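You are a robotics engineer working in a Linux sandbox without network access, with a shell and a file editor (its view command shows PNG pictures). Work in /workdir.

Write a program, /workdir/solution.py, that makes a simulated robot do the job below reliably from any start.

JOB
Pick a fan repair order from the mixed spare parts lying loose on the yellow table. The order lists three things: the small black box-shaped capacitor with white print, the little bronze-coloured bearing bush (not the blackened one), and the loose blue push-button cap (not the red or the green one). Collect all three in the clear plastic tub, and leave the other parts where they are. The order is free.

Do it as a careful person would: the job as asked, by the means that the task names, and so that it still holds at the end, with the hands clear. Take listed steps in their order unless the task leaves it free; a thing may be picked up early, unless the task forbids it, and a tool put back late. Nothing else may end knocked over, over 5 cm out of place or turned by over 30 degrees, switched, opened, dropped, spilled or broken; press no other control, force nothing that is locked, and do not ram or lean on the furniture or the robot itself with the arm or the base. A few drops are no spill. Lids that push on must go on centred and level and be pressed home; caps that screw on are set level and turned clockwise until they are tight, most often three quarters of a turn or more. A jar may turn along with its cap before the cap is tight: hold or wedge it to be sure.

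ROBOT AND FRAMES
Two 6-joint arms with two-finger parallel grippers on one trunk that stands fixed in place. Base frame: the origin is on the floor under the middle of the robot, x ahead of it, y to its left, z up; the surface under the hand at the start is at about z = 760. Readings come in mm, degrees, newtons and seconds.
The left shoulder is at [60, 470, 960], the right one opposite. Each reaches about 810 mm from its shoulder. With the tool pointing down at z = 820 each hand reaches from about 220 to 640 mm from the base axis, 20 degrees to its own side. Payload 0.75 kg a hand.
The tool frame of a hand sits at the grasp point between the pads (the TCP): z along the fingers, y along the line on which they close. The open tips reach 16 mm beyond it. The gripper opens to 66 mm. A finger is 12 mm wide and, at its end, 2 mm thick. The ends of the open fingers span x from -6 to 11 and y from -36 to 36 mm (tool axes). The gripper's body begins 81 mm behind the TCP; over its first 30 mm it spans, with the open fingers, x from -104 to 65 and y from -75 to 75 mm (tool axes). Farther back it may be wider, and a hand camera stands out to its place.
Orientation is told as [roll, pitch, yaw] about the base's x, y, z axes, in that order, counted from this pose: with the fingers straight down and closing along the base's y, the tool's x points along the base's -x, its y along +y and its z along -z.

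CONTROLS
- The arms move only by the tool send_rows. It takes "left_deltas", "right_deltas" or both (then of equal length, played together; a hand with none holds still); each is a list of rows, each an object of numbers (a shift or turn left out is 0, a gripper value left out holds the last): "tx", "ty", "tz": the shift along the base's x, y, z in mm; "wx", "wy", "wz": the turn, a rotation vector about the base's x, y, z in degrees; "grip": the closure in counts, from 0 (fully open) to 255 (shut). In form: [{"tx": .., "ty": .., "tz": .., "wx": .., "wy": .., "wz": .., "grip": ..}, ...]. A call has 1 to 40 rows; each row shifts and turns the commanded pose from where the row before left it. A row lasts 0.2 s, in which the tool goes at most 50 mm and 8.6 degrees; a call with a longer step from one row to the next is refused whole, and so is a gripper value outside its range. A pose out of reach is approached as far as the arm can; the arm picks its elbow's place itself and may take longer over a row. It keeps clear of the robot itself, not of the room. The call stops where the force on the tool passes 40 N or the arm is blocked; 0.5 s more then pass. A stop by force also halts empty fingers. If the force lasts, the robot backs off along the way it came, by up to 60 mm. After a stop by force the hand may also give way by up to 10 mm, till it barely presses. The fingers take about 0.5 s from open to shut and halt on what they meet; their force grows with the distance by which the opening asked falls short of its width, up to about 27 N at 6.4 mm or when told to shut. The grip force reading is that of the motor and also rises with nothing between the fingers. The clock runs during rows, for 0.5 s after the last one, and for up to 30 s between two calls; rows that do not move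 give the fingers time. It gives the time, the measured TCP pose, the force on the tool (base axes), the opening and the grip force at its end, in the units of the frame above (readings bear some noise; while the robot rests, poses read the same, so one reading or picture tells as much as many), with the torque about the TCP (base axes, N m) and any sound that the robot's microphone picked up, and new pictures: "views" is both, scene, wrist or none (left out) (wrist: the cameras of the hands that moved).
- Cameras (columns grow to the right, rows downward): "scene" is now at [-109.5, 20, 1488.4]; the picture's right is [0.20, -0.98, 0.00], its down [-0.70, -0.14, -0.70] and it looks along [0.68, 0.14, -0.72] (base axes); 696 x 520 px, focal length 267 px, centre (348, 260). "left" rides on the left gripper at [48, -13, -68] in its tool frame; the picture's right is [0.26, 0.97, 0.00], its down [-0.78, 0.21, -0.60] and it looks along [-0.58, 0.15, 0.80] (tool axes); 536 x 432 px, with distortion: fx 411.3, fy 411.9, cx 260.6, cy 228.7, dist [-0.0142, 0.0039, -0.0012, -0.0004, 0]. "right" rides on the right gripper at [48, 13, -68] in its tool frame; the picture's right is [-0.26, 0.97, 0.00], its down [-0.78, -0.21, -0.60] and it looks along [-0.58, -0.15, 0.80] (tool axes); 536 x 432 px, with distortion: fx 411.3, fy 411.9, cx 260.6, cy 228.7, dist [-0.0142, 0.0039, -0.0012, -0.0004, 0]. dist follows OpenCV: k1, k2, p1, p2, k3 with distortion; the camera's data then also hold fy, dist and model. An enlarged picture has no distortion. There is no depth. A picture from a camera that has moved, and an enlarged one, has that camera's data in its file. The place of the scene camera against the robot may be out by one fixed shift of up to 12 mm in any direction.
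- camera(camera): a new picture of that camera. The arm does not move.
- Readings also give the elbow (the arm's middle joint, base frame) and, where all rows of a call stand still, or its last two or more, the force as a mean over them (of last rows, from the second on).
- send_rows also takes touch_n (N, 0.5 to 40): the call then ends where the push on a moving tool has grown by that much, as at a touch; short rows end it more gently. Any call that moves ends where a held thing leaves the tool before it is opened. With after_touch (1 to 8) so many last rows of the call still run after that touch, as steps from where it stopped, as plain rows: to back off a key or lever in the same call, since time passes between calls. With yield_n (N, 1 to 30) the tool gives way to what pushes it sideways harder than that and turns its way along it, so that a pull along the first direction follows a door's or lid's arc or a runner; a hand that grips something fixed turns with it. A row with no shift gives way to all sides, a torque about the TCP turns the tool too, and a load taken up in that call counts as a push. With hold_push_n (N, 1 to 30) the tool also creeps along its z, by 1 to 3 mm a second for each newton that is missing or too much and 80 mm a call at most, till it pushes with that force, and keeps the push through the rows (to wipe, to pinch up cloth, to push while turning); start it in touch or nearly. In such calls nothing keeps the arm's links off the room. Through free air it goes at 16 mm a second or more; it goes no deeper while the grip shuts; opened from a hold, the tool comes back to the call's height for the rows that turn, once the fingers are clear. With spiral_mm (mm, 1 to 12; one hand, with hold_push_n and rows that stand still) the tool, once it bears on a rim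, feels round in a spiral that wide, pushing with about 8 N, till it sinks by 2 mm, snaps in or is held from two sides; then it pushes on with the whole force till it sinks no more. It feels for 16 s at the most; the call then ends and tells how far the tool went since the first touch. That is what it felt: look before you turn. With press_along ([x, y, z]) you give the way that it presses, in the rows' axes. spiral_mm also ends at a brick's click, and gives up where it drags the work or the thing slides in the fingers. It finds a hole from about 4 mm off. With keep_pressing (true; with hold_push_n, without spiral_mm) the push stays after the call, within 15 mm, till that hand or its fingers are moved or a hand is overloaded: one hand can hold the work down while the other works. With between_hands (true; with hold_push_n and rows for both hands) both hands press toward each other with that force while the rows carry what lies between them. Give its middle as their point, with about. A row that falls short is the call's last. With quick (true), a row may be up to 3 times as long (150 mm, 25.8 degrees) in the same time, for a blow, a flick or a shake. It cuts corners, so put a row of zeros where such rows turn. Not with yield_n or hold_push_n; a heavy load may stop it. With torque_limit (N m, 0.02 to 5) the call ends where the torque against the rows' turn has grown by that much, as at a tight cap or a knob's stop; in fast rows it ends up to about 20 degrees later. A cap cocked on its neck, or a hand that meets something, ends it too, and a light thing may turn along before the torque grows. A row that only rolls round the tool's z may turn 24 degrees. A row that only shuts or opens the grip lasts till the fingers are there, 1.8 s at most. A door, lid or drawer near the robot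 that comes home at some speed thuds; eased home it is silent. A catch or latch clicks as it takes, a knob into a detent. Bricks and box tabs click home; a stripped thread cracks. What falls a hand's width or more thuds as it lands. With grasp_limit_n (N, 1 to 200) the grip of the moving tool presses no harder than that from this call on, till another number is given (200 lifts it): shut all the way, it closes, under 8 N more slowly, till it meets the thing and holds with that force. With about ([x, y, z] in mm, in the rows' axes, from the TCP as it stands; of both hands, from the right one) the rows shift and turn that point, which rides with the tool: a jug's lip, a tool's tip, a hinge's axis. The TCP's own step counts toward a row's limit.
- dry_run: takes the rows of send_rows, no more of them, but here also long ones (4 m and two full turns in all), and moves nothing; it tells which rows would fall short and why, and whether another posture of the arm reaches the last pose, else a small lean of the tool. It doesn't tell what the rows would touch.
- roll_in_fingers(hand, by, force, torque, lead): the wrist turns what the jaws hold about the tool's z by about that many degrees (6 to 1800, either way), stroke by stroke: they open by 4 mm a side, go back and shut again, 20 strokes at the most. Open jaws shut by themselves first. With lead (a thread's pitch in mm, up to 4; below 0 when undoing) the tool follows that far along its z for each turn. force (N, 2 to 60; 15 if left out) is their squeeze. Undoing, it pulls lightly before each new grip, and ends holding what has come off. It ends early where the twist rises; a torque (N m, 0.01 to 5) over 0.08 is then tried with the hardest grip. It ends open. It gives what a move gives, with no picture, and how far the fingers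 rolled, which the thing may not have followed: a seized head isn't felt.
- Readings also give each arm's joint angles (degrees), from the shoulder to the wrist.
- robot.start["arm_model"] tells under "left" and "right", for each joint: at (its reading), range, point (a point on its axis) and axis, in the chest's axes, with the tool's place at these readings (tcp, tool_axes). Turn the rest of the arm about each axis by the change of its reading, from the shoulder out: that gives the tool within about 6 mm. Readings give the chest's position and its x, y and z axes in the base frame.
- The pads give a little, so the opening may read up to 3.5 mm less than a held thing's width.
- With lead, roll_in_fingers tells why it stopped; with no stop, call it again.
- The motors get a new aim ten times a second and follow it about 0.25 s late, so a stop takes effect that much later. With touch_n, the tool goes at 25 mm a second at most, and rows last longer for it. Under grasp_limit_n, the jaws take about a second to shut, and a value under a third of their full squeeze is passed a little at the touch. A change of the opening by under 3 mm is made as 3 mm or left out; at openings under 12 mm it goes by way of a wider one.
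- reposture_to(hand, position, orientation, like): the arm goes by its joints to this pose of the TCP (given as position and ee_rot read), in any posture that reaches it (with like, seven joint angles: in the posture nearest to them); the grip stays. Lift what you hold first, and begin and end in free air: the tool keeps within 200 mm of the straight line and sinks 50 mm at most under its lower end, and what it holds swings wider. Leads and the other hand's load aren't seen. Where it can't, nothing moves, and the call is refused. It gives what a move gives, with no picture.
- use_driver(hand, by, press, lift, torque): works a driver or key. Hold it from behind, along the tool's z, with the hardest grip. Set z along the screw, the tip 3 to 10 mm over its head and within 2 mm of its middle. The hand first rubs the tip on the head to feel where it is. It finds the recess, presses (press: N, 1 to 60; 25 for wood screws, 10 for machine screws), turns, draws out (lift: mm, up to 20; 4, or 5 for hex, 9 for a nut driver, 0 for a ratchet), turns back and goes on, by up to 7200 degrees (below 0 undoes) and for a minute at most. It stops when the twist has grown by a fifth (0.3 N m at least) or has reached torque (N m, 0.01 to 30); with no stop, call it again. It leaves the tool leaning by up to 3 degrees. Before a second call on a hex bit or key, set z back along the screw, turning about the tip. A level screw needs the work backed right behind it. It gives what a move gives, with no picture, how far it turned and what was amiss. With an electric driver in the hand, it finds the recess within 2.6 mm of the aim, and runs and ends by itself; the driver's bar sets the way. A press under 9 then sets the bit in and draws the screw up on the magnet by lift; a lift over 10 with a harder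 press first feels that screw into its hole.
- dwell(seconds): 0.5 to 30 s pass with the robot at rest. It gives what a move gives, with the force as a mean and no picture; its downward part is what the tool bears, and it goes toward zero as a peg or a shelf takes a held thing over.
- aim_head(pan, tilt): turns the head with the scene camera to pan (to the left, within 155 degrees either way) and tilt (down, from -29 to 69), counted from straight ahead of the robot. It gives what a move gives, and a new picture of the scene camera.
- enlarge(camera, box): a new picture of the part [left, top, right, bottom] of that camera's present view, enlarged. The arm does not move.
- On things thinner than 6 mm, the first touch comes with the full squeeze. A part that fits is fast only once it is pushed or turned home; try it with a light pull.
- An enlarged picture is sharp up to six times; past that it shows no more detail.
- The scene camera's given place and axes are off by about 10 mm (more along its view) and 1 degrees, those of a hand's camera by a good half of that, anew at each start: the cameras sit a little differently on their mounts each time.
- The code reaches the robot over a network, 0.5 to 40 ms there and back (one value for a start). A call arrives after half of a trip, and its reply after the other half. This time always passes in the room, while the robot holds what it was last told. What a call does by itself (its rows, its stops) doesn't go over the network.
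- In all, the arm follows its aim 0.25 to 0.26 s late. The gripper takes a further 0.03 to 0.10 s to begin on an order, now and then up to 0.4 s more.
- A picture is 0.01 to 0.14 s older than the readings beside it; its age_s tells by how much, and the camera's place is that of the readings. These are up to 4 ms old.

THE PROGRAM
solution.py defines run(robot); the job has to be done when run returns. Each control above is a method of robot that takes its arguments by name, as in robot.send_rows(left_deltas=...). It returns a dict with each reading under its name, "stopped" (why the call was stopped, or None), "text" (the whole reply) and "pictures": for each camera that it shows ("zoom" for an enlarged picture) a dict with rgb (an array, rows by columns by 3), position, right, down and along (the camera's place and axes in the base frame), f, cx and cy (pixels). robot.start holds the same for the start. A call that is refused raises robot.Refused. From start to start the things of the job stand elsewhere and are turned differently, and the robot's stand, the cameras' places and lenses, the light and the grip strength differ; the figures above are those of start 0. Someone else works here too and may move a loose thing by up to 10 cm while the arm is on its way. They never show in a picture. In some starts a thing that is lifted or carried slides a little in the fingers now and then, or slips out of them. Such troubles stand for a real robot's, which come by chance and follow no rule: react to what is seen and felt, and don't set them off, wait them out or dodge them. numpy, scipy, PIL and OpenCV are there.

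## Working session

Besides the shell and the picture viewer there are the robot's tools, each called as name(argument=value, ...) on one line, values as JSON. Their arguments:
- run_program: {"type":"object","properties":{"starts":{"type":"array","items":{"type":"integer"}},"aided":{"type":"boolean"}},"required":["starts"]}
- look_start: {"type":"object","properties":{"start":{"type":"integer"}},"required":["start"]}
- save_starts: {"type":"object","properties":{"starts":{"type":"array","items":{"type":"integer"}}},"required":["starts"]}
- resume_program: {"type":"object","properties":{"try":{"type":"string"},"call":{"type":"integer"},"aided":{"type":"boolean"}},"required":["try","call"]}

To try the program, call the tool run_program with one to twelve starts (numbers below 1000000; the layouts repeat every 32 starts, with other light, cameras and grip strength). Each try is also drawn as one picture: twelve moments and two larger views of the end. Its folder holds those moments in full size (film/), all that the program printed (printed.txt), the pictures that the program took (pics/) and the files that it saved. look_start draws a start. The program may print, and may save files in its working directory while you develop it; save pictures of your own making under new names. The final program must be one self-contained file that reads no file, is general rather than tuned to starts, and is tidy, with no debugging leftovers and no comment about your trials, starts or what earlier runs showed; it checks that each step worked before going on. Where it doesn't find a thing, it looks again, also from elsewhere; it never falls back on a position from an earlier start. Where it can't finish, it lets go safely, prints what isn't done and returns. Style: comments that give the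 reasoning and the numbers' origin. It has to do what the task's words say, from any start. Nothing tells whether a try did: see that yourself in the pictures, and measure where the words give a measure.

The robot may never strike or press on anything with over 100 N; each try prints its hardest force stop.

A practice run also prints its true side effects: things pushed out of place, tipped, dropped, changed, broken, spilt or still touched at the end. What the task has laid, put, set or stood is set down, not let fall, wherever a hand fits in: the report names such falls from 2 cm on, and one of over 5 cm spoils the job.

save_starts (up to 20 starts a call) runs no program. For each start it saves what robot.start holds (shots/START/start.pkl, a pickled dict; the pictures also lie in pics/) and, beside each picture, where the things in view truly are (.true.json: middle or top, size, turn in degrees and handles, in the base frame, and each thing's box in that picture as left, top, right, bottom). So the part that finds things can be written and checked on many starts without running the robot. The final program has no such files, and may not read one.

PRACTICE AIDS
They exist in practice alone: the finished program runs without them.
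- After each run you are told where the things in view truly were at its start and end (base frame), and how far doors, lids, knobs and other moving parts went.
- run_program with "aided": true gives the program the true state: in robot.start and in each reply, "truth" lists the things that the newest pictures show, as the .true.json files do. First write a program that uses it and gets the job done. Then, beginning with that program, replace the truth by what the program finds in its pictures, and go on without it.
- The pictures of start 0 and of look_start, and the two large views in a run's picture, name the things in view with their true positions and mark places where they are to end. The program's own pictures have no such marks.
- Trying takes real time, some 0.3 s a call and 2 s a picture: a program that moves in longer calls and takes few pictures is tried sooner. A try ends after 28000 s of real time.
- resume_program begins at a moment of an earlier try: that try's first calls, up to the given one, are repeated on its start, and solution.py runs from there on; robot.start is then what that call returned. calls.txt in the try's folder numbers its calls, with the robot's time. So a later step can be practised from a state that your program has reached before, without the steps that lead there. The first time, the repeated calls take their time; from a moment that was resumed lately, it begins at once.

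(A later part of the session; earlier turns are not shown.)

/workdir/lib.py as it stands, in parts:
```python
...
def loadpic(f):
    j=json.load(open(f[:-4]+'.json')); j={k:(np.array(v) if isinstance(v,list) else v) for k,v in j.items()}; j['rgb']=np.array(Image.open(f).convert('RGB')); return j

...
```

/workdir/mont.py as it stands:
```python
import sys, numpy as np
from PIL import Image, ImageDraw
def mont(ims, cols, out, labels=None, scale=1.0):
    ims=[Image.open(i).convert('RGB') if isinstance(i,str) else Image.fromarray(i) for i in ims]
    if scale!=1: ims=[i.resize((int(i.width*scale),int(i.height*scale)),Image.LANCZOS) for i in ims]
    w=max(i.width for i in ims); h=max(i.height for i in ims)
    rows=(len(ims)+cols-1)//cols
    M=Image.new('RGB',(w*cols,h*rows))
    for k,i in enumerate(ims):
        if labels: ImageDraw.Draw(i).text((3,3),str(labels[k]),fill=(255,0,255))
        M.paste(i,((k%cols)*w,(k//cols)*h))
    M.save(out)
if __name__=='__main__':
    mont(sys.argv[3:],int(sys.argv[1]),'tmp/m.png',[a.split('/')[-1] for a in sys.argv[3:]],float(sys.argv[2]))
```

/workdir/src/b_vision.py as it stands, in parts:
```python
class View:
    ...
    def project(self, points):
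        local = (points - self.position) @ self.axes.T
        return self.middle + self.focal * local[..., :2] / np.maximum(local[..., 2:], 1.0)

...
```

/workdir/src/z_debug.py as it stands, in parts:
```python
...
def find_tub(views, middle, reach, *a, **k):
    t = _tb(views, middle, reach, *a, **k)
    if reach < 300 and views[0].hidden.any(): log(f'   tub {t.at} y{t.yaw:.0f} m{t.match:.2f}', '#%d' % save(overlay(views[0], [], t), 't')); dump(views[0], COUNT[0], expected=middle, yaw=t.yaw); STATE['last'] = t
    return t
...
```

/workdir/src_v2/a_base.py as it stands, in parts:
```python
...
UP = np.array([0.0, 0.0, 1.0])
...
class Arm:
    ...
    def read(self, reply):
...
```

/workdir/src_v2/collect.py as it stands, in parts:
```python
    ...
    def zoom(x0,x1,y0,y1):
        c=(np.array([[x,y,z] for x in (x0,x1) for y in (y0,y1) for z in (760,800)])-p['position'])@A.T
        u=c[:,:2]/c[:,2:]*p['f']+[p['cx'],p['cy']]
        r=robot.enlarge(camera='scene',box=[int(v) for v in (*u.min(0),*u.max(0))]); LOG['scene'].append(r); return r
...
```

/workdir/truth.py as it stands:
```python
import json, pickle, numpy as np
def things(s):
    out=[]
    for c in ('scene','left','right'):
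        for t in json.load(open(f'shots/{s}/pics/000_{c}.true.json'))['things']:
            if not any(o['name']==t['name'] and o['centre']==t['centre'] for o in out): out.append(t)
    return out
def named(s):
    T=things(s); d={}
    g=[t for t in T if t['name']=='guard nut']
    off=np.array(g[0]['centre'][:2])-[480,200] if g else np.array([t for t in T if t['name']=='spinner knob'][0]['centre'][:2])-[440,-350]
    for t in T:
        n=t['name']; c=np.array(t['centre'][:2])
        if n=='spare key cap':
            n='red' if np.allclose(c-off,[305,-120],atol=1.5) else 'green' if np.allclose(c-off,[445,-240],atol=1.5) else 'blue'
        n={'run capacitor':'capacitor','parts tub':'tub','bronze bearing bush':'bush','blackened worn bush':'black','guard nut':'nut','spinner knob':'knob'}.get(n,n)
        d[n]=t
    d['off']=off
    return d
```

run_program(starts=[40,42,44,46,47,50,51,52,54,55,56,57])

```text
start 40: the program ran to its end; ended at 249 s after 270 calls; force stops 0; side effects: none; picture: runs/011_start40/film.png
truly, at the start (base frame, mm): run capacitor middle [349.0, -184.0, 767.0], turned -101.0 degrees; parts tub middle [484.0, -70.0, 780.0], turned 24.0 degrees; spare key cap middle [291.0, 88.0, 769.0], turned -57.0 degrees; blackened worn bush middle [325.0, 230.0, 765.0], turned -90.0 degrees; spare key cap middle [445.0, -190.0, 769.0], turned -90.0 degrees; spinner knob middle [440.0, -300.0, 773.0], turned -90.0 degrees; guard nut middle [480.0, 250.0, 766.0], turned -90.0 degrees; left table drawer middle [440.0, 215.0, 658.0], slid to 0.0 (shut 0.0, open 340.0); right table drawer middle [440.0, -330.0, 658.0], slid to 0.0 (shut 0.0, open 340.0)
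truly, at the end (base frame, mm): run capacitor middle [498.0, -58.0, 771.0], turned -58.0 degrees; parts tub middle [489.0, -70.0, 780.0], turned 24.0 degrees; bronze bearing bush middle [493.0, -99.0, 769.0], turned 61.0 degrees; spare key cap middle [462.0, -50.0, 773.0], turned -77.0 degrees; spinner knob middle [440.0, -300.0, 773.0], turned -90.0 degrees; blackened worn bush middle [325.0, 230.0, 765.0], turned -90.0 degrees; guard nut middle [480.0, 250.0, 766.0], turned -90.0 degrees; spare key cap middle [445.0, -190.0, 769.0], turned -90.0 degrees; socket switch middle [595.0, 422.0, 794.0], turned to -12.0 degrees (shut -12.0, open 12.0); right table drawer middle [440.0, -330.0, 658.0], slid to 0.0 (shut 0.0, open 340.0); ring clasp middle [635.0, -505.0, 764.0], turned to 50.0 degrees (shut 0.0, open 70.0); left table drawer middle [440.0, 215.0, 658.0], slid to 0.0 (shut 0.0, open 340.0)
truly, parts that move: left table drawer slides from 0 (shut) to 340 (open) mm: 0 at the start, 0 to 0 on the way, 0 at the end; right table drawer slides from 0 (shut) to 340 (open) mm: 0 at the start, 0 to 0 on the way, 0 at the end; socket switch turns from -12 (shut) to 12 (open) degrees: -12 at the start, -12 to -12 on the way, -12 at the end; ring clasp turns from 0 (shut) to 70 (open) degrees: 50 at the start, 50 to 50 on the way, 50 at the end; fan motor turns from -15 (shut) to 23 (open) degrees: 20.2 at the start, 20.2 to 20.2 on the way, 20.2 at the end
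Looking again: the fingers did not come down on the table beside the capacitor
Looking again: the bronze bush is not where it was
All three parts are in the tub.

start 42: the program ran to its end; ended at 172 s after 186 calls; force stops 0; side effects: none; picture: runs/011_start42/film.png
truly, at the start (base frame, mm): run capacitor middle [420.0, -228.0, 767.0], turned 35.0 degrees; parts tub middle [413.0, -89.0, 780.0], turned -154.0 degrees; bronze bearing bush middle [348.0, 168.0, 765.0], turned -56.0 degrees; spare key cap middle [395.0, -290.0, 769.0], turned -90.0 degrees; blackened worn bush middle [275.0, 130.0, 765.0], turned -90.0 degrees; spinner knob middle [390.0, -400.0, 773.0], turned -90.0 degrees; guard nut middle [430.0, 150.0, 766.0], turned -90.0 degrees; socket switch middle [545.0, 322.0, 794.0], turned to -12.0 degrees (shut -12.0, open 12.0)
truly, at the end (base frame, mm): run capacitor middle [506.0, -63.0, 771.0], turned 130.0 degrees; parts tub middle [508.0, -51.0, 780.0], turned -151.0 degrees; bronze bearing bush middle [499.0, -35.0, 769.0], turned -53.0 degrees; spare key cap middle [473.0, -31.0, 773.0], turned 49.0 degrees; spinner knob middle [390.0, -400.0, 773.0], turned -90.0 degrees; spare key cap middle [395.0, -290.0, 769.0], turned -90.0 degrees; socket switch middle [545.0, 322.0, 794.0], turned to -12.0 degrees (shut -12.0, open 12.0); spare key cap middle [255.0, -170.0, 769.0], turned -90.0 degrees; guard nut middle [430.0, 150.0, 766.0], turned -90.0 degrees; blackened worn bush middle [275.0, 130.0, 765.0], turned -90.0 degrees; ring clasp middle [585.0, -605.0, 764.0], turned to 50.0 degrees (shut 0.0, open 70.0)
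truly, parts that move: socket switch turns from -12 (shut) to 12 (open) degrees: -12 at the start, -12 to -12 on the way, -12 at the end; ring clasp turns from 0 (shut) to 70 (open) degrees: 50 at the start, 50 to 50 on the way, 50 at the end; motor shaft turns from 0 (shut) to 360 (open) degrees: 0 at the start, 0 to 0 on the way, 0 at the end; tilt knob turns from -180 (shut) to 90 (open) degrees: -0 at the start, -0 to -0 on the way, -0 at the end; high speed button slides from 0 (shut) to 7 (open) mm: -0 at the start, -0 to -0 on the way, -0 at the end; medium speed button slides from 0 (shut) to 7 (open) mm: -0 at the start, -0 to -0 on the way, -0 at the end; fan motor turns from -15 (shut) to 23 (open) degrees: 20.2 at the start, 20.2 to 20.2 on the way, 20.2 at the end
All three parts are in the tub.

start 44: the program ran to its end; ended at 182 s after 211 calls; force stops 0; side effects: none; picture: runs/011_start44/film.png
truly, at the start (base frame, mm): run capacitor middle [312.0, -425.0, 767.0], turned 114.0 degrees; parts tub middle [458.0, -170.0, 780.0], turned 169.0 degrees; bronze bearing bush middle [342.0, 118.0, 765.0], turned -30.0 degrees; spare key cap middle [334.0, -56.0, 769.0], turned -26.0 degrees; spare key cap middle [445.0, -340.0, 769.0], turned -90.0 degrees; spinner knob middle [440.0, -450.0, 773.0], turned -90.0 degrees; blackened worn bush middle [325.0, 80.0, 765.0], turned -90.0 degrees; spare key cap middle [305.0, -220.0, 769.0], turned -90.0 degrees; guard nut middle [480.0, 100.0, 766.0], turned -90.0 degrees; right table drawer middle [440.0, -480.0, 658.0], slid to 0.0 (shut 0.0, open 340.0); left table drawer middle [440.0, 65.0, 658.0], slid to 0.0 (shut 0.0, open 340.0)
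truly, at the end (base frame, mm): run capacitor middle [453.0, -193.0, 771.0], turned 98.0 degrees; parts tub middle [460.0, -173.0, 780.0], turned 169.0 degrees; bronze bearing bush middle [470.0, -145.0, 769.0], turned -30.0 degrees; spare key cap middle [448.0, -147.0, 773.0], turned -61.0 degrees; spinner knob middle [440.0, -450.0, 773.0], turned -90.0 degrees; spare key cap middle [445.0, -340.0, 769.0], turned -90.0 degrees; spare key cap middle [305.0, -220.0, 769.0], turned -90.0 degrees; socket switch middle [595.0, 272.0, 794.0], turned to -12.0 degrees (shut -12.0, open 12.0); right table drawer middle [440.0, -480.0, 658.0], slid to 0.0 (shut 0.0, open 340.0); blackened worn bush middle [325.0, 80.0, 765.0], turned -90.0 degrees; guard nut middle [480.0, 100.0, 766.0], turned -90.0 degrees
truly, parts that move: right table drawer slides from 0 (shut) to 340 (open) mm: 0 at the start, 0 to 0 on the way, 0 at the end; left table drawer slides from 0 (shut) to 340 (open) mm: 0 at the start, 0 to 0 on the way, 0 at the end; socket switch turns from -12 (shut) to 12 (open) degrees: -12 at the start, -12 to -12 on the way, -12 at the end; ring clasp turns from 0 (shut) to 70 (open) degrees: 50 at the start, 50 to 50 on the way, 50 at the end; motor shaft turns from 0 (shut) to 360 (open) degrees: 0 at the start, 0 to 0 on the way, 0 at the end
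All three parts are in the tub.

start 46: the program ran to its end; ended at 166 s after 174 calls; force stops 0; side effects: none; picture: runs/011_start46/film.png
truly, at the start (base frame, mm): run capacitor middle [324.0, -175.0, 767.0], turned -151.0 degrees; parts tub middle [482.0, -18.0, 780.0], turned -73.0 degrees; bronze bearing bush middle [479.0, 105.0, 765.0], turned -65.0 degrees; spare key cap middle [299.0, 95.0, 769.0], turned 159.0 degrees; blackened worn bush middle [325.0, 180.0, 765.0], turned -90.0 degrees; spare key cap middle [305.0, -120.0, 769.0], turned -90.0 degrees; guard nut middle [480.0, 200.0, 766.0], turned -90.0 degrees; spare key cap middle [445.0, -240.0, 769.0], turned -90.0 degrees; spinner knob middle [440.0, -350.0, 773.0], turned -90.0 degrees; left table drawer middle [440.0, 165.0, 658.0], slid to 0.0 (shut 0.0, open 340.0); socket switch middle [595.0, 372.0, 794.0], turned to -12.0 degrees (shut -12.0, open 12.0)
truly, at the end (base frame, mm): run capacitor middle [442.0, -30.0, 771.0], turned 113.0 degrees; parts tub middle [483.0, -17.0, 780.0], turned -73.0 degrees; bronze bearing bush middle [500.0, -5.0, 769.0], turned -96.0 degrees; spare key cap middle [472.0, -18.0, 773.0], turned 120.0 degrees; spinner knob middle [440.0, -350.0, 773.0], turned -90.0 degrees; spare key cap middle [445.0, -240.0, 769.0], turned -90.0 degrees; blackened worn bush middle [325.0, 180.0, 765.0], turned -90.0 degrees; socket switch middle [595.0, 372.0, 794.0], turned to -12.0 degrees (shut -12.0, open 12.0); guard nut middle [480.0, 200.0, 766.0], turned -90.0 degrees; right table drawer middle [440.0, -380.0, 658.0], slid to 0.0 (shut 0.0, open 340.0); spare key cap middle [305.0, -120.0, 769.0], turned -90.0 degrees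; ring clasp middle [635.0, -555.0, 764.0], turned to 50.0 degrees (shut 0.0, open 70.0); left table drawer middle [440.0, 165.0, 658.0], slid to 0.0 (shut 0.0, open 340.0)
truly, parts that move: left table drawer slides from 0 (shut) to 340 (open) mm: 0 at the start, 0 to 0 on the way, 0 at the end; socket switch turns from -12 (shut) to 12 (open) degrees: -12 at the start, -12 to -12 on the way, -12 at the end; right table drawer slides from 0 (shut) to 340 (open) mm: 0 at the start, 0 to 0 on the way, 0 at the end; ring clasp turns from 0 (shut) to 70 (open) degrees: 50 at the start, 50 to 50 on the way, 50 at the end; tilt knob turns from -180 (shut) to 90 (open) degrees: -0 at the start, -0 to -0 on the way, -0 at the end; fan motor turns from -15 (shut) to 23 (open) degrees: 20.2 at the start, 20.2 to 20.2 on the way, 20.2 at the end; motor shaft turns from 0 (shut) to 360 (open) degrees: 0 at the start, 0 to 0 on the way, 0 at the end
All three parts are in the tub.

start 47: the program ran to its end; ended at 190 s after 194 calls; force stops 0; side effects: none; picture: runs/011_start47/film.png
truly, at the start (base frame, mm): run capacitor middle [352.0, -335.0, 767.0], turned -141.0 degrees; parts tub middle [457.0, -100.0, 780.0], turned 6.0 degrees; bronze bearing bush middle [424.0, 72.0, 765.0], turned 86.0 degrees; spare key cap middle [366.0, -13.0, 769.0], turned 178.0 degrees; blackened worn bush middle [275.0, 130.0, 765.0], turned -90.0 degrees; spare key cap middle [395.0, -290.0, 769.0], turned -90.0 degrees; spare key cap middle [255.0, -170.0, 769.0], turned -90.0 degrees; spinner knob middle [390.0, -400.0, 773.0], turned -90.0 degrees; guard nut middle [430.0, 150.0, 766.0], turned -90.0 degrees
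truly, at the end (base frame, mm): run capacitor middle [455.0, -128.0, 771.0], turned -138.0 degrees; parts tub middle [458.0, -99.0, 780.0], turned 6.0 degrees; bronze bearing bush middle [451.0, -71.0, 769.0], turned 111.0 degrees; spare key cap middle [481.0, -70.0, 773.0], turned 63.0 degrees; spinner knob middle [390.0, -400.0, 773.0], turned -90.0 degrees; spare key cap middle [395.0, -290.0, 769.0], turned -90.0 degrees; socket switch middle [545.0, 322.0, 794.0], turned to -12.0 degrees (shut -12.0, open 12.0); spare key cap middle [255.0, -170.0, 769.0], turned -90.0 degrees; guard nut middle [430.0, 150.0, 766.0], turned -90.0 degrees; blackened worn bush middle [275.0, 130.0, 765.0], turned -90.0 degrees; ring clasp middle [585.0, -605.0, 764.0], turned to 50.0 degrees (shut 0.0, open 70.0)
truly, parts that move: socket switch turns from -12 (shut) to 12 (open) degrees: -12 at the start, -12 to -12 on the way, -12 at the end; ring clasp turns from 0 (shut) to 70 (open) degrees: 50 at the start, 50 to 50 on the way, 50 at the end; tilt knob turns from -180 (shut) to 90 (open) degrees: -0 at the start, -0 to -0 on the way, -0 at the end; motor shaft turns from 0 (shut) to 360 (open) degrees: 0 at the start, 0 to 0 on the way, 0 at the end; fan motor turns from -15 (shut) to 23 (open) degrees: 20.2 at the start, 20.2 to 20.2 on the way, 20.2 at the end; high speed button slides from 0 (shut) to 7 (open) mm: -0 at the start, -0 to -0 on the way, -0 at the end; medium speed button slides from 0 (shut) to 7 (open) mm: -0 at the start, -0 to -0 on the way, -0 at the end; low speed button slides from 0 (shut) to 7 (open) mm: -0 at the start, -0 to -0 on the way, -0 at the end
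All three parts are in the tub.

start 50: the program ran to its end; ended at 164 s after 170 calls; force stops 0; side effects: none; picture: runs/011_start50/film.png
truly, at the start (base frame, mm): run capacitor middle [256.0, -86.0, 767.0], turned -14.0 degrees; parts tub middle [467.0, 17.0, 780.0], turned 169.0 degrees; bronze bearing bush middle [453.0, 151.0, 765.0], turned 165.0 degrees; spare key cap middle [346.0, 113.0, 769.0], turned -178.0 degrees; guard nut middle [480.0, 300.0, 766.0], turned -90.0 degrees; spare key cap middle [305.0, -20.0, 769.0], turned -90.0 degrees; spare key cap middle [445.0, -140.0, 769.0], turned -90.0 degrees; spinner knob middle [440.0, -250.0, 773.0], turned -90.0 degrees; left table drawer middle [440.0, 265.0, 658.0], slid to 0.0 (shut 0.0, open 340.0); socket switch middle [595.0, 472.0, 794.0], turned to -12.0 degrees (shut -12.0, open 12.0)
truly, at the end (base frame, mm): run capacitor middle [459.0, 39.0, 771.0], turned 67.0 degrees; parts tub middle [470.0, 18.0, 780.0], turned 170.0 degrees; bronze bearing bush middle [481.0, -16.0, 769.0], turned 159.0 degrees; spare key cap middle [454.0, -20.0, 773.0], turned -171.0 degrees; blackened worn bush middle [325.0, 280.0, 765.0], turned -90.0 degrees; spinner knob middle [440.0, -250.0, 773.0], turned -90.0 degrees; guard nut middle [480.0, 300.0, 766.0], turned -90.0 degrees; socket switch middle [595.0, 472.0, 794.0], turned to -12.0 degrees (shut -12.0, open 12.0); spare key cap middle [445.0, -140.0, 769.0], turned -90.0 degrees; right table drawer middle [440.0, -280.0, 658.0], slid to 0.0 (shut 0.0, open 340.0); left table drawer middle [440.0, 265.0, 658.0], slid to 0.0 (shut 0.0, open 340.0); ring clasp middle [635.0, -455.0, 764.0], turned to 50.0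 degrees (shut 0.0, open 70.0); spare key cap middle [305.0, -20.0, 769.0], turned -90.0 degrees
truly, parts that move: left table drawer slides from 0 (shut) to 340 (open) mm: 0 at the start, 0 to 0 on the way, 0 at the end; socket switch turns from -12 (shut) to 12 (open) degrees: -12 at the start, -12 to -12 on the way, -12 at the end; right table drawer slides from 0 (shut) to 340 (open) mm: 0 at the start, 0 to 0 on the way, 0 at the end; ring clasp turns from 0 (shut) to 70 (open) degrees: 50 at the start, 50 to 50 on the way, 50 at the end; tilt knob turns from -180 (shut) to 90 (open) degrees: -0 at the start, -0 to -0 on the way, -0 at the end; motor shaft turns from 0 (shut) to 360 (open) degrees: 0 at the start, 0 to 0 on the way, 0 at the end
All three parts are in the tub.

start 51: the program ran to its end; ended at 184 s after 200 calls; force stops 0; side effects: none; picture: runs/011_start51/film.png
truly, at the start (base frame, mm): run capacitor middle [310.0, -164.0, 767.0], turned -1.0 degrees; parts tub middle [525.0, -167.0, 780.0], turned -75.0 degrees; bronze bearing bush middle [459.0, 69.0, 765.0], turned -125.0 degrees; spare key cap middle [327.0, 57.0, 769.0], turned 49.0 degrees; blackened worn bush middle [375.0, 130.0, 765.0], turned -90.0 degrees; guard nut middle [530.0, 150.0, 766.0], turned -90.0 degrees; spare key cap middle [355.0, -170.0, 769.0], turned -90.0 degrees; spare key cap middle [495.0, -290.0, 769.0], turned -90.0 degrees; left table drawer middle [490.0, 115.0, 658.0], slid to 0.0 (shut 0.0, open 340.0); spinner knob middle [490.0, -400.0, 773.0], turned -90.0 degrees; socket switch middle [645.0, 322.0, 794.0], turned to -12.0 degrees (shut -12.0, open 12.0)
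truly, at the end (base frame, mm): run capacitor middle [511.0, -171.0, 771.0], turned -37.0 degrees; parts tub middle [528.0, -165.0, 780.0], turned -75.0 degrees; bronze bearing bush middle [565.0, -154.0, 769.0], turned -147.0 degrees; spinner knob middle [490.0, -400.0, 773.0], turned -90.0 degrees; spare key cap middle [355.0, -170.0, 769.0], turned -90.0 degrees; blackened worn bush middle [375.0, 130.0, 765.0], turned -90.0 degrees; socket switch middle [645.0, 322.0, 794.0], turned to -12.0 degrees (shut -12.0, open 12.0); right table drawer middle [490.0, -430.0, 658.0], slid to 0.0 (shut 0.0, open 340.0); guard nut middle [530.0, 150.0, 766.0], turned -90.0 degrees
truly, parts that move: left table drawer slides from 0 (shut) to 340 (open) mm: 0 at the start, 0 to 0 on the way, 0 at the end; socket switch turns from -12 (shut) to 12 (open) degrees: -12 at the start, -12 to -12 on the way, -12 at the end; right table drawer slides from 0 (shut) to 340 (open) mm: 0 at the start, 0 to 0 on the way, 0 at the end; motor shaft turns from 0 (shut) to 360 (open) degrees: 0 at the start, 0 to 0 on the way, 0 at the end; fan motor turns from -15 (shut) to 23 (open) degrees: 20.2 at the start, 20.2 to 20.2 on the way, 20.2 at the end; tilt knob turns from -180 (shut) to 90 (open) degrees: -0 at the start, -0 to -0 on the way, -0 at the end
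All three parts are in the tub.

start 52: the program ran to its end; ended at 175 s after 191 calls; force stops 0; side effects: none; picture: runs/011_start52/film.png
truly, at the start (base frame, mm): run capacitor middle [310.0, -459.0, 767.0], turned 30.0 degrees; parts tub middle [474.0, -173.0, 780.0], turned -117.0 degrees; bronze bearing bush middle [353.0, 121.0, 765.0], turned -65.0 degrees; spare key cap middle [329.0, 35.0, 769.0], turned 152.0 degrees; blackened worn bush middle [325.0, 80.0, 765.0], turned -90.0 degrees; spare key cap middle [305.0, -220.0, 769.0], turned -90.0 degrees; spare key cap middle [445.0, -340.0, 769.0], turned -90.0 degrees; spinner knob middle [440.0, -450.0, 773.0], turned -90.0 degrees; guard nut middle [480.0, 100.0, 766.0], turned -90.0 degrees; left table drawer middle [440.0, 65.0, 658.0], slid to 0.0 (shut 0.0, open 340.0); right table drawer middle [440.0, -480.0, 658.0], slid to 0.0 (shut 0.0, open 340.0)
truly, at the end (base frame, mm): run capacitor middle [458.0, -168.0, 771.0], turned 128.0 degrees; parts tub middle [476.0, -172.0, 780.0], turned -116.0 degrees; bronze bearing bush middle [513.0, -180.0, 769.0], turned -114.0 degrees; spare key cap middle [493.0, -212.0, 773.0], turned 131.0 degrees; spinner knob middle [440.0, -450.0, 773.0], turned -90.0 degrees; spare key cap middle [445.0, -340.0, 769.0], turned -90.0 degrees; spare key cap middle [305.0, -220.0, 769.0], turned -90.0 degrees; socket switch middle [594.0, 272.0, 794.0], turned to -12.0 degrees (shut -12.0, open 12.0); right table drawer middle [440.0, -480.0, 658.0], slid to 0.0 (shut 0.0, open 340.0); blackened worn bush middle [325.0, 80.0, 765.0], turned -90.0 degrees; guard nut middle [480.0, 100.0, 766.0], turned -90.0 degrees
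truly, parts that move: left table drawer slides from 0 (shut) to 340 (open) mm: 0 at the start, 0 to 0 on the way, 0 at the end; right table drawer slides from 0 (shut) to 340 (open) mm: 0 at the start, 0 to 0 on the way, 0 at the end; socket switch turns from -12 (shut) to 12 (open) degrees: -12 at the start, -12 to -12 on the way, -12 at the end; ring clasp turns from 0 (shut) to 70 (open) degrees: 50 at the start, 50 to 50 on the way, 50 at the end; motor shaft turns from 0 (shut) to 360 (open) degrees: 0 at the start, 0 to 0 on the way, 0 at the end; tilt knob turns from -180 (shut) to 90 (open) degrees: -0 at the start, -0 to -0 on the way, -0 at the end
All three parts are in the tub.

start 54: the program ran to its end; ended at 287 s after 292 calls; force stops 0; side effects: none; picture: runs/011_start54/film.png
truly, at the start (base frame, mm): run capacitor middle [378.0, -339.0, 767.0], turned -91.0 degrees; parts tub middle [417.0, -109.0, 780.0], turned -165.0 degrees; bronze bearing bush middle [354.0, 190.0, 765.0], turned 22.0 degrees; spare key cap middle [254.0, -127.0, 769.0], turned -12.0 degrees; guard nut middle [430.0, 150.0, 766.0], turned -90.0 degrees; spinner knob middle [390.0, -400.0, 773.0], turned -90.0 degrees; spare key cap middle [255.0, -170.0, 769.0], turned -90.0 degrees; spare key cap middle [395.0, -290.0, 769.0], turned -90.0 degrees; socket switch middle [545.0, 322.0, 794.0], turned to -12.0 degrees (shut -12.0, open 12.0)
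truly, at the end (base frame, mm): run capacitor middle [426.0, -125.0, 778.0], turned 79.0 degrees; parts tub middle [420.0, -110.0, 780.0], turned -165.0 degrees; bronze bearing bush middle [429.0, -146.0, 769.0], turned 0.0 degrees; spare key cap middle [404.0, -92.0, 773.0], turned -25.0 degrees; spinner knob middle [390.0, -400.0, 773.0], turned -90.0 degrees; spare key cap middle [395.0, -290.0, 769.0], turned -90.0 degrees; socket switch middle [545.0, 322.0, 794.0], turned to -12.0 degrees (shut -12.0, open 12.0); spare key cap middle [255.0, -170.0, 769.0], turned -90.0 degrees; guard nut middle [430.0, 150.0, 766.0], turned -90.0 degrees; blackened worn bush middle [275.0, 130.0, 765.0], turned -90.0 degrees; ring clasp middle [585.0, -605.0, 764.0], turned to 50.0 degrees (shut 0.0, open 70.0)
truly, parts that move: socket switch turns from -12 (shut) to 12 (open) degrees: -12 at the start, -12 to -12 on the way, -12 at the end; ring clasp turns from 0 (shut) to 70 (open) degrees: 50 at the start, 50 to 50 on the way, 50 at the end; motor shaft turns from 0 (shut) to 360 (open) degrees: 0 at the start, 0 to 0 on the way, 0 at the end; fan motor turns from -15 (shut) to 23 (open) degrees: 20.2 at the start, 20.2 to 20.2 on the way, 20.2 at the end; left table drawer slides from 0 (shut) to 340 (open) mm: 0 at the start, 0 to 0 on the way, 0 at the end
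Looking again: the capacitor is not where it was
Looking again: the tub is not where it was
All three parts are in the tub.

start 55: the program ran to its end; ended at 424 s after 416 calls; force stops 0; side effects: none; picture: runs/011_start55/film.png
truly, at the start (base frame, mm): run capacitor middle [403.0, -113.0, 767.0], turned 99.0 degrees; parts tub middle [519.0, 49.0, 780.0], turned 97.0 degrees; bronze bearing bush middle [399.0, 119.0, 765.0], turned -104.0 degrees; spare key cap middle [351.0, 138.0, 769.0], turned 167.0 degrees; spare key cap middle [355.0, -20.0, 769.0], turned -90.0 degrees; spare key cap middle [495.0, -140.0, 769.0], turned -90.0 degrees; spinner knob middle [490.0, -250.0, 773.0], turned -90.0 degrees; blackened worn bush middle [375.0, 280.0, 765.0], turned -90.0 degrees; guard nut middle [530.0, 300.0, 766.0], turned -90.0 degrees; right table drawer middle [490.0, -280.0, 658.0], slid to 0.0 (shut 0.0, open 340.0)
truly, at the end (base frame, mm): run capacitor middle [486.0, 28.0, 778.0], turned -114.0 degrees; parts tub middle [520.0, 48.0, 780.0], turned 97.0 degrees; bronze bearing bush middle [492.0, 46.0, 769.0], turned -103.0 degrees; spare key cap middle [552.0, 32.0, 773.0], turned -160.0 degrees; blackened worn bush middle [375.0, 280.0, 765.0], turned -90.0 degrees; spinner knob middle [490.0, -250.0, 773.0], turned -90.0 degrees; guard nut middle [530.0, 300.0, 766.0], turned -90.0 degrees; socket switch middle [644.0, 472.0, 794.0], turned to -12.0 degrees (shut -12.0, open 12.0); spare key cap middle [495.0, -140.0, 769.0], turned -90.0 degrees; right table drawer middle [490.0, -280.0, 658.0], slid to 0.0 (shut 0.0, open 340.0); left table drawer middle [490.0, 265.0, 658.0], slid to 0.0 (shut 0.0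, open 340.0); ring clasp middle [685.0, -455.0, 764.0], turned to 50.0 degrees (shut 0.0, open 70.0); spare key cap middle [355.0, -20.0, 769.0], turned -90.0 degrees
truly, parts that move: right table drawer slides from 0 (shut) to 340 (open) mm: 0 at the start, 0 to 0 on the way, 0 at the end; socket switch turns from -12 (shut) to 12 (open) degrees: -12 at the start, -12 to -12 on the way, -12 at the end; left table drawer slides from 0 (shut) to 340 (open) mm: 0 at the start, 0 to 0 on the way, 0 at the end; ring clasp turns from 0 (shut) to 70 (open) degrees: 50 at the start, 50 to 50 on the way, 50 at the end; tilt knob turns from -180 (shut) to 90 (open) degrees: -0 at the start, -0 to -0 on the way, -0 at the end; motor shaft turns from 0 (shut) to 360 (open) degrees: 0 at the start, 0 to 0 on the way, 0 at the end; fan motor turns from -15 (shut) to 23 (open) degrees: 20.2 at the start, 20.2 to 20.2 on the way, 20.2 at the end
Looking again: the capacitor is not where it was
Looking again: the blue cap did not come down on a floor
Looking again: the capacitor did not come down on a floor
All three parts are in the tub.

start 56: the program ran to its end; ended at 178 s after 201 calls; force stops 0; side effects: none; picture: runs/011_start56/film.png
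truly, at the start (base frame, mm): run capacitor middle [321.0, -320.0, 767.0], turned -76.0 degrees; parts tub middle [406.0, -92.0, 780.0], turned -178.0 degrees; bronze bearing bush middle [363.0, 115.0, 765.0], turned 162.0 degrees; spare key cap middle [317.0, -39.0, 769.0], turned 109.0 degrees; blackened worn bush middle [275.0, 130.0, 765.0], turned -90.0 degrees; guard nut middle [430.0, 150.0, 766.0], turned -90.0 degrees; spare key cap middle [395.0, -290.0, 769.0], turned -90.0 degrees; spare key cap middle [255.0, -170.0, 769.0], turned -90.0 degrees; spinner knob middle [390.0, -400.0, 773.0], turned -90.0 degrees; socket switch middle [545.0, 322.0, 794.0], turned to -12.0 degrees (shut -12.0, open 12.0)
truly, at the end (base frame, mm): run capacitor middle [397.0, -101.0, 771.0], turned -68.0 degrees; parts tub middle [406.0, -87.0, 780.0], turned -178.0 degrees; bronze bearing bush middle [393.0, -44.0, 769.0], turned 140.0 degrees; spare key cap middle [418.0, -59.0, 773.0], turned 133.0 degrees; spinner knob middle [390.0, -400.0, 773.0], turned -90.0 degrees; spare key cap middle [395.0, -290.0, 769.0], turned -90.0 degrees; socket switch middle [545.0, 322.0, 794.0], turned to -12.0 degrees (shut -12.0, open 12.0); spare key cap middle [255.0, -170.0, 769.0], turned -90.0 degrees; guard nut middle [430.0, 150.0, 766.0], turned -90.0 degrees; blackened worn bush middle [275.0, 130.0, 765.0], turned -90.0 degrees; ring clasp middle [585.0, -605.0, 764.0], turned to 50.0 degrees (shut 0.0, open 70.0)
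truly, parts that move: socket switch turns from -12 (shut) to 12 (open) degrees: -12 at the start, -12 to -12 on the way, -12 at the end; ring clasp turns from 0 (shut) to 70 (open) degrees: 50 at the start, 50 to 50 on the way, 50 at the end; tilt knob turns from -180 (shut) to 90 (open) degrees: -0 at the start, -0 to -0 on the way, -0 at the end; motor shaft turns from 0 (shut) to 360 (open) degrees: 0 at the start, 0 to 0 on the way, 0 at the end
All three parts are in the tub.

start 57: the program ran to its end; ended at 175 s after 197 calls; force stops 0; side effects: none; picture: runs/011_start57/film.png
truly, at the start (base frame, mm): run capacitor middle [375.0, -337.0, 767.0], turned -74.0 degrees; parts tub middle [467.0, -69.0, 780.0], turned 16.0 degrees; spare key cap middle [378.0, -186.0, 769.0], turned 26.0 degrees; spare key cap middle [445.0, -340.0, 769.0], turned -90.0 degrees; blackened worn bush middle [325.0, 80.0, 765.0], turned -90.0 degrees; spinner knob middle [440.0, -450.0, 773.0], turned -90.0 degrees; spare key cap middle [305.0, -220.0, 769.0], turned -90.0 degrees; guard nut middle [480.0, 100.0, 766.0], turned -90.0 degrees; right table drawer middle [440.0, -480.0, 658.0], slid to 0.0 (shut 0.0, open 340.0); left table drawer middle [440.0, 65.0, 658.0], slid to 0.0 (shut 0.0, open 340.0)
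truly, at the end (base frame, mm): run capacitor middle [469.0, -89.0, 771.0], turned -50.0 degrees; parts tub middle [469.0, -70.0, 780.0], turned 16.0 degrees; bronze bearing bush middle [445.0, -51.0, 769.0], turned -179.0 degrees; spare key cap middle [469.0, -40.0, 773.0], turned 33.0 degrees; spinner knob middle [440.0, -450.0, 773.0], turned -90.0 degrees; spare key cap middle [445.0, -340.0, 769.0], turned -90.0 degrees; spare key cap middle [305.0, -220.0, 769.0], turned -90.0 degrees; socket switch middle [594.0, 272.0, 794.0], turned to -12.0 degrees (shut -12.0, open 12.0); right table drawer middle [440.0, -480.0, 658.0], slid to 0.0 (shut 0.0, open 340.0); blackened worn bush middle [325.0, 80.0, 765.0], turned -90.0 degrees; guard nut middle [480.0, 100.0, 766.0], turned -90.0 degrees
truly, parts that move: right table drawer slides from 0 (shut) to 340 (open) mm: 0 at the start, 0 to 0 on the way, 0 at the end; left table drawer slides from 0 (shut) to 340 (open) mm: 0 at the start, 0 to 0 on the way, 0 at the end; socket switch turns from -12 (shut) to 12 (open) degrees: -12 at the start, -12 to -12 on the way, -12 at the end; ring clasp turns from 0 (shut) to 70 (open) degrees: 50 at the start, 50 to 50 on the way, 50 at the end; tilt knob turns from -180 (shut) to 90 (open) degrees: -0 at the start, -0 to -0 on the way, -0 at the end; high speed button slides from 0 (shut) to 7 (open) mm: -0 at the start, -0 to -0 on the way, -0 at the end; medium speed button slides from 0 (shut) to 7 (open) mm: -0 at the start, -0 to -0 on the way, -0 at the end; motor shaft turns from 0 (shut) to 360 (open) degrees: 0 at the start, 0 to 0 on the way, 0 at the end
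All three parts are in the tub.
```

```bash
cd /workdir && for s in 40 54 55; do echo "### $s"; grep -E "STAT (touch|release)|TROUBLE|== (search|put_on|pick)|lower|^   tub" runs/011_start$s/log.txt | cut -c1-135; done
cat > ends.py <<'EOF'
exec(open('lib.py').read())
# ends.py RUN... : last scene tile round the tub for each start
ims=[];names=[]
for r in sys.argv[1:]:
  for d in sorted(glob.glob(f'runs/{r}_start*')):
    V=[View(loadpic(f)) for f in sorted(glob.glob(f'{d}/pics/*zoom.png'))[-3:]]
    t=find_tub(V,np.array([450,-100,761.]),400,range(0,180,6),cell=3,least=.5); c=t.at+20*UP
    v=min(V,key=lambda v:abs(v.project(c)[0]-v.rgb.shape[1]/2))
    ims.append(cv2.resize(cv2.getRectSubPix(np.uint8(v.rgb),(210,160),tuple(v.project(c).tolist())),None,fx=1.6,fy=1.6,interpolation=cv2.INTER_CUBIC)); names.append(d[5:])
mont(ims,4,'tmp/m.png',names)
EOF
python3 ends.py 011
```

```text
### 40
== pick capacitor
 r lower [ 346.  -185.9  747. ] -> True [ 349.9 -184.3  786. ] err [ 4.   1.5 39. ] w55.0 sq0.0 F [-4.3 -3.7 -0.6]
!! TROUBLE pick the fingers did not come down on the table beside the capacitor
== pick bronze bush
!! TROUBLE pick the bronze bush is not where it was
== pick bronze bush
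 l lower [425.1  35.4 747. ] -> True [425.1  32.7 761.9] err [ 0.  -2.6 14.9] w33.0 sq0.0 F [-14.2  16.8   2.3]
  STAT touch bronze bush z 761.9 lean 7 off [-2.9  1.3] m0.96
== put_on_table [  59.8 -470.   959.9] 520
 l lower [317.4   1.7 747. ] -> True [317.1   0.9 761.9] err [-0.3 -0.7 14.9] w13.8 sq12.8 F [ 1.6 -3.4  5.9]
== pick bronze bush
 r lower [318.2  -1.3 747. ] -> True [317.3  -0.9 758.9] err [-0.9  0.4 11.9] w32.9 sq0.1 F [ 7.3 12.8  6.9]
  STAT touch bronze bush z 758.9 lean -0 off [0.6 0.4] m0.94
   tub [487.6 -76.5 758. ] y29 m0.60 #31
 r lower [ 489.6 -101.7  747. ] -> True [ 491.3 -100.9  763.1] err [ 1.7  0.8 16.1] w13.9 sq12.2 F [13.5 10.4  5.9]
  STAT release bronze bush z 763.1 lean 4 plan z 761 m0.60
== pick blue cap
 r lower [291.2  84.9 747. ] -> True [291.6  86.  759.3] err [ 0.4  1.1 12.3] w34.0 sq0.0 F [ -5.  -11.3   6.6]
  STAT touch blue cap z 759.3 lean 14 off [-1.   0.7] m0.82
   tub [490.9 -76.2 764. ] y29 m0.51 #40
   tub [489.4 -76.2 764. ] y29 m0.61 #41
 r lower [472.6 -57.2 747. ] -> True [473.7 -55.  765.2] err [ 1.1  2.3 18.2] w13.5 sq13.0 F [-4.4 -4.   1.9]
  STAT release blue cap z 765.2 lean 9 plan z 761 m0.61
== pick capacitor
 r lower [ 350.4 -184.   747. ] -> True [ 351.8 -182.5  762.5] err [ 1.3  1.5 15.5] w55.9 sq2.2 F [0.7 4.  6.5]
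  STAT touch capacitor z 762.5 lean 13 off [-4.4 -0.6] m0.99
   tub [492.7 -76.7 764. ] y30 m0.66 #50
 r lower [493.5 -58.8 747. ] -> True [495.1 -56.4 781.8] err [ 1.6  2.5 34.8] w36.4 sq12.7 F [2.6 2.7 3.6]
  STAT release capacitor z 781.8 lean 13 plan z 761 m0.66
### 54
== pick capacitor
!! TROUBLE pick the capacitor is not where it was
== pick bronze bush
 l lower [356.  198.4 747. ] -> True [358.2 196.7 759.6] err [ 2.3 -1.8 12.6] w32.9 sq0.1 F [-5.9  3.9  1.3]
  STAT touch bronze bush z 759.6 lean 1 off [-1.7 -0.8] m0.96
   tub [434.  -79.5 770. ] y107 m0.46 #17
!! TROUBLE deliver the tub is not where it was
== put_on_table [  59.9 -469.9  960.1] 520
 l lower [310.5   5.5 747. ] -> True [312.5   3.2 762.4] err [ 2.  -2.3 15.4] w13.9 sq14.6 F [-6.2 13.4  1.4]
== pick bronze bush
 r lower [309.8 -11.8 747. ] -> True [309.8 -12.  760. ] err [ 0.  -0.3 13. ] w33.0 sq0.0 F [3.3 7.  7.8]
  STAT touch bronze bush z 760.0 lean -0 off [1.  1.3] m0.95
   tub [ 417.2 -120.8  758. ] y21 m0.55 #29
   tub [ 417.2 -120.8  758. ] y21 m0.56 #30
 r lower [ 425.4 -151.8  747. ] -> True [ 427.6 -150.7  764. ] err [ 2.2  1.1 17. ] w13.7 sq14.6 F [4.5 4.8 1.7]
  STAT release bronze bush z 764.0 lean -1 plan z 761 m0.56
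== pick blue cap
 r lower [ 258.8 -134.3  747. ] -> True [ 259.9 -132.8  760.2] err [ 1.1  1.5 13.2] w32.6 sq0.1 F [-2.2 -4.2  1. ]
  STAT touch blue cap z 760.2 lean -0 off [ 0.  -0.3] m0.77
   tub [ 422.7 -115.8  764. ] y21 m0.56 #39
   tub [ 421.2 -117.3  764. ] y21 m0.59 #40
 r lower [406.6 -96.7 747. ] -> True [407.4 -95.8 763.9] err [ 0.8  0.9 16.9] w13.2 sq12.8 F [4.1 3.9 4.6]
  STAT release blue cap z 763.9 lean -2 plan z 761 m0.59
== pick capacitor
 r lower [ 373.7 -341.5  747. ] -> True [ 375.9 -341.4  761. ] err [ 2.2  0.1 14. ] w61.5 sq0.8 F [2.2 0.6 3.5]
  STAT touch capacitor z 761.0 lean -0 off [-2.1 -1.1] m0.96
   tub [ 420.6 -121.4  761. ] y21 m0.61 #49
   tub [ 420.6 -121.4  758. ] y23 m0.56 #50
 r lower [ 427.6 -144.3  747. ] -> True [ 429.4 -142.6  779.9] err [ 1.8  1.7 32.9] w26.2 sq14.3 F [2.3 2.9 3.9]
  STAT release capacitor z 779.9 lean -0 plan z 761 m0.56
== search
   tub [ 423. -124.  761.] y21 m0.62 #55
### 55
== pick capacitor
 r lower [ 406.  -113.4  747. ] -> True [ 406.4 -112.5  761.7] err [ 0.5  0.8 14.7] w54.6 sq0.0 F [-10.1 -12.9   3.3]
  STAT touch capacitor z 761.7 lean -0 off [ 0.4 -1.3] m1.00
== put_on_table [ 60.1 469.9 960. ] 520
 r lower [364.9 -94.6 747. ] -> True [367.1 -92.5 762.2] err [ 2.2  2.1 15.2] w36.4 sq13.2 F [-2.5 -2.9  4.5]
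== pick capacitor
!! TROUBLE pick the capacitor is not where it was
== pick capacitor
 r lower [ 325.3 -173.1  747. ] -> True [ 326.6 -172.6  761.3] err [ 1.3  0.5 14.3] w54.7 sq1.3 F [-7.7 -9.4  3.6]
  STAT touch capacitor z 761.3 lean -1 off [-1.1  0.7] m1.03
== put_on_table [ 60.1 469.9 960. ] 520
 r lower [363.2 -95.6 747. ] -> True [364.9 -92.9 762.2] err [ 1.6  2.7 15.2] w36.4 sq12.6 F [ -7.5 -10.1   0.8]
== pick bronze bush
 l lower [399.9 122.1 747. ] -> True [403.9 118.8 763.1] err [ 4.  -3.3 16.1] w33.0 sq0.0 F [-1.6  2.5  2.2]
  STAT touch bronze bush z 763.1 lean 1 off [-4.3 -0.6] m0.95
   tub [516.7  53.2 764. ] y99 m0.56 #32
 l lower [493.   49.5 747. ] -> True [494.7  47.6 768.7] err [ 1.7 -1.8 21.7] w13.8 sq12.8 F [-2.3  2.5  2.5]
  STAT release bronze bush z 768.7 lean 14 plan z 761 m0.56
== pick blue cap
 l lower [351.9 141.1 747. ] -> True [352.7 140.2 762.5] err [ 0.8 -0.9 15.5] w32.6 sq0.0 F [-6.9  5.2  1.3]
  STAT touch blue cap z 762.5 lean -1 off [-0.3  0.6] m0.94
   tub [516.3  53.  764. ] y98 m0.64 #41
 l lower [510.6  36.  747. ] -> True [512.9  36.  814.3] err [ 2.3 -0.1 67.3] w13.1 sq14.3 F [ 8.2 -8.   2.1]
!! TROUBLE deliver the blue cap did not come down on a floor
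   tub [516.3  53.  764. ] y98 m0.67 #45
 l lower [550.2  41.6 747. ] -> True [551.1  39.5 768.7] err [ 0.9 -2.1 21.7] w13.1 sq14.1 F [ 3.1 -3.2  2.9]
  STAT release blue cap z 768.7 lean 29 plan z 761 m0.67
== pick capacitor
 r lower [363.6 -95.1 747. ] -> True [365.5 -91.4 763.4] err [ 2.   3.7 16.4] w55.3 sq0.1 F [-0.6 -0.3  3.1]
  STAT touch capacitor z 763.4 lean 0 off [-4.3 -0.2] m0.98
== put_on_table [ 60.1 469.9 960. ] 520
 r lower [363.5  83.8 747. ] -> True [365.1  86.  768.5] err [ 1.6  2.3 21.5] w36.4 sq13.4 F [0.9 2.1 2.1]
== pick capacitor
 l lower [355.9  87.7 747. ] -> True [355.5  86.9 762. ] err [-0.4 -0.8 15. ] w55.1 sq1.4 F [-0.2 -1.1  5.4]
  STAT touch capacitor z 762.0 lean 0 off [-1.6  0.1] m0.96
   tub [518.1  50.8 764. ] y99 m0.65 #62
 l lower [502.2  48.8 747. ] -> True [503.3  45.9 822. ] err [ 1.1 -2.9 75. ] w36.0 sq15.2 F [-16.6  16.   -1.8]
!! TROUBLE deliver the capacitor did not come down on a floor
   tub [511.1  50.3 764. ] y98 m0.63 #66
   tub [509.6  50.3 764. ] y98 m0.62 #67
 l lower [486.9  39.  747. ] -> True [487.4  39.2 776.9] err [ 0.5  0.1 29.9] w36.0 sq15.8 F [ 0.3 -0.7  4. ]
  STAT release capacitor z 776.9 lean 14 plan z 761 m0.62
== search
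   tub [514.  50. 761.] y98 m0.62 #72
```

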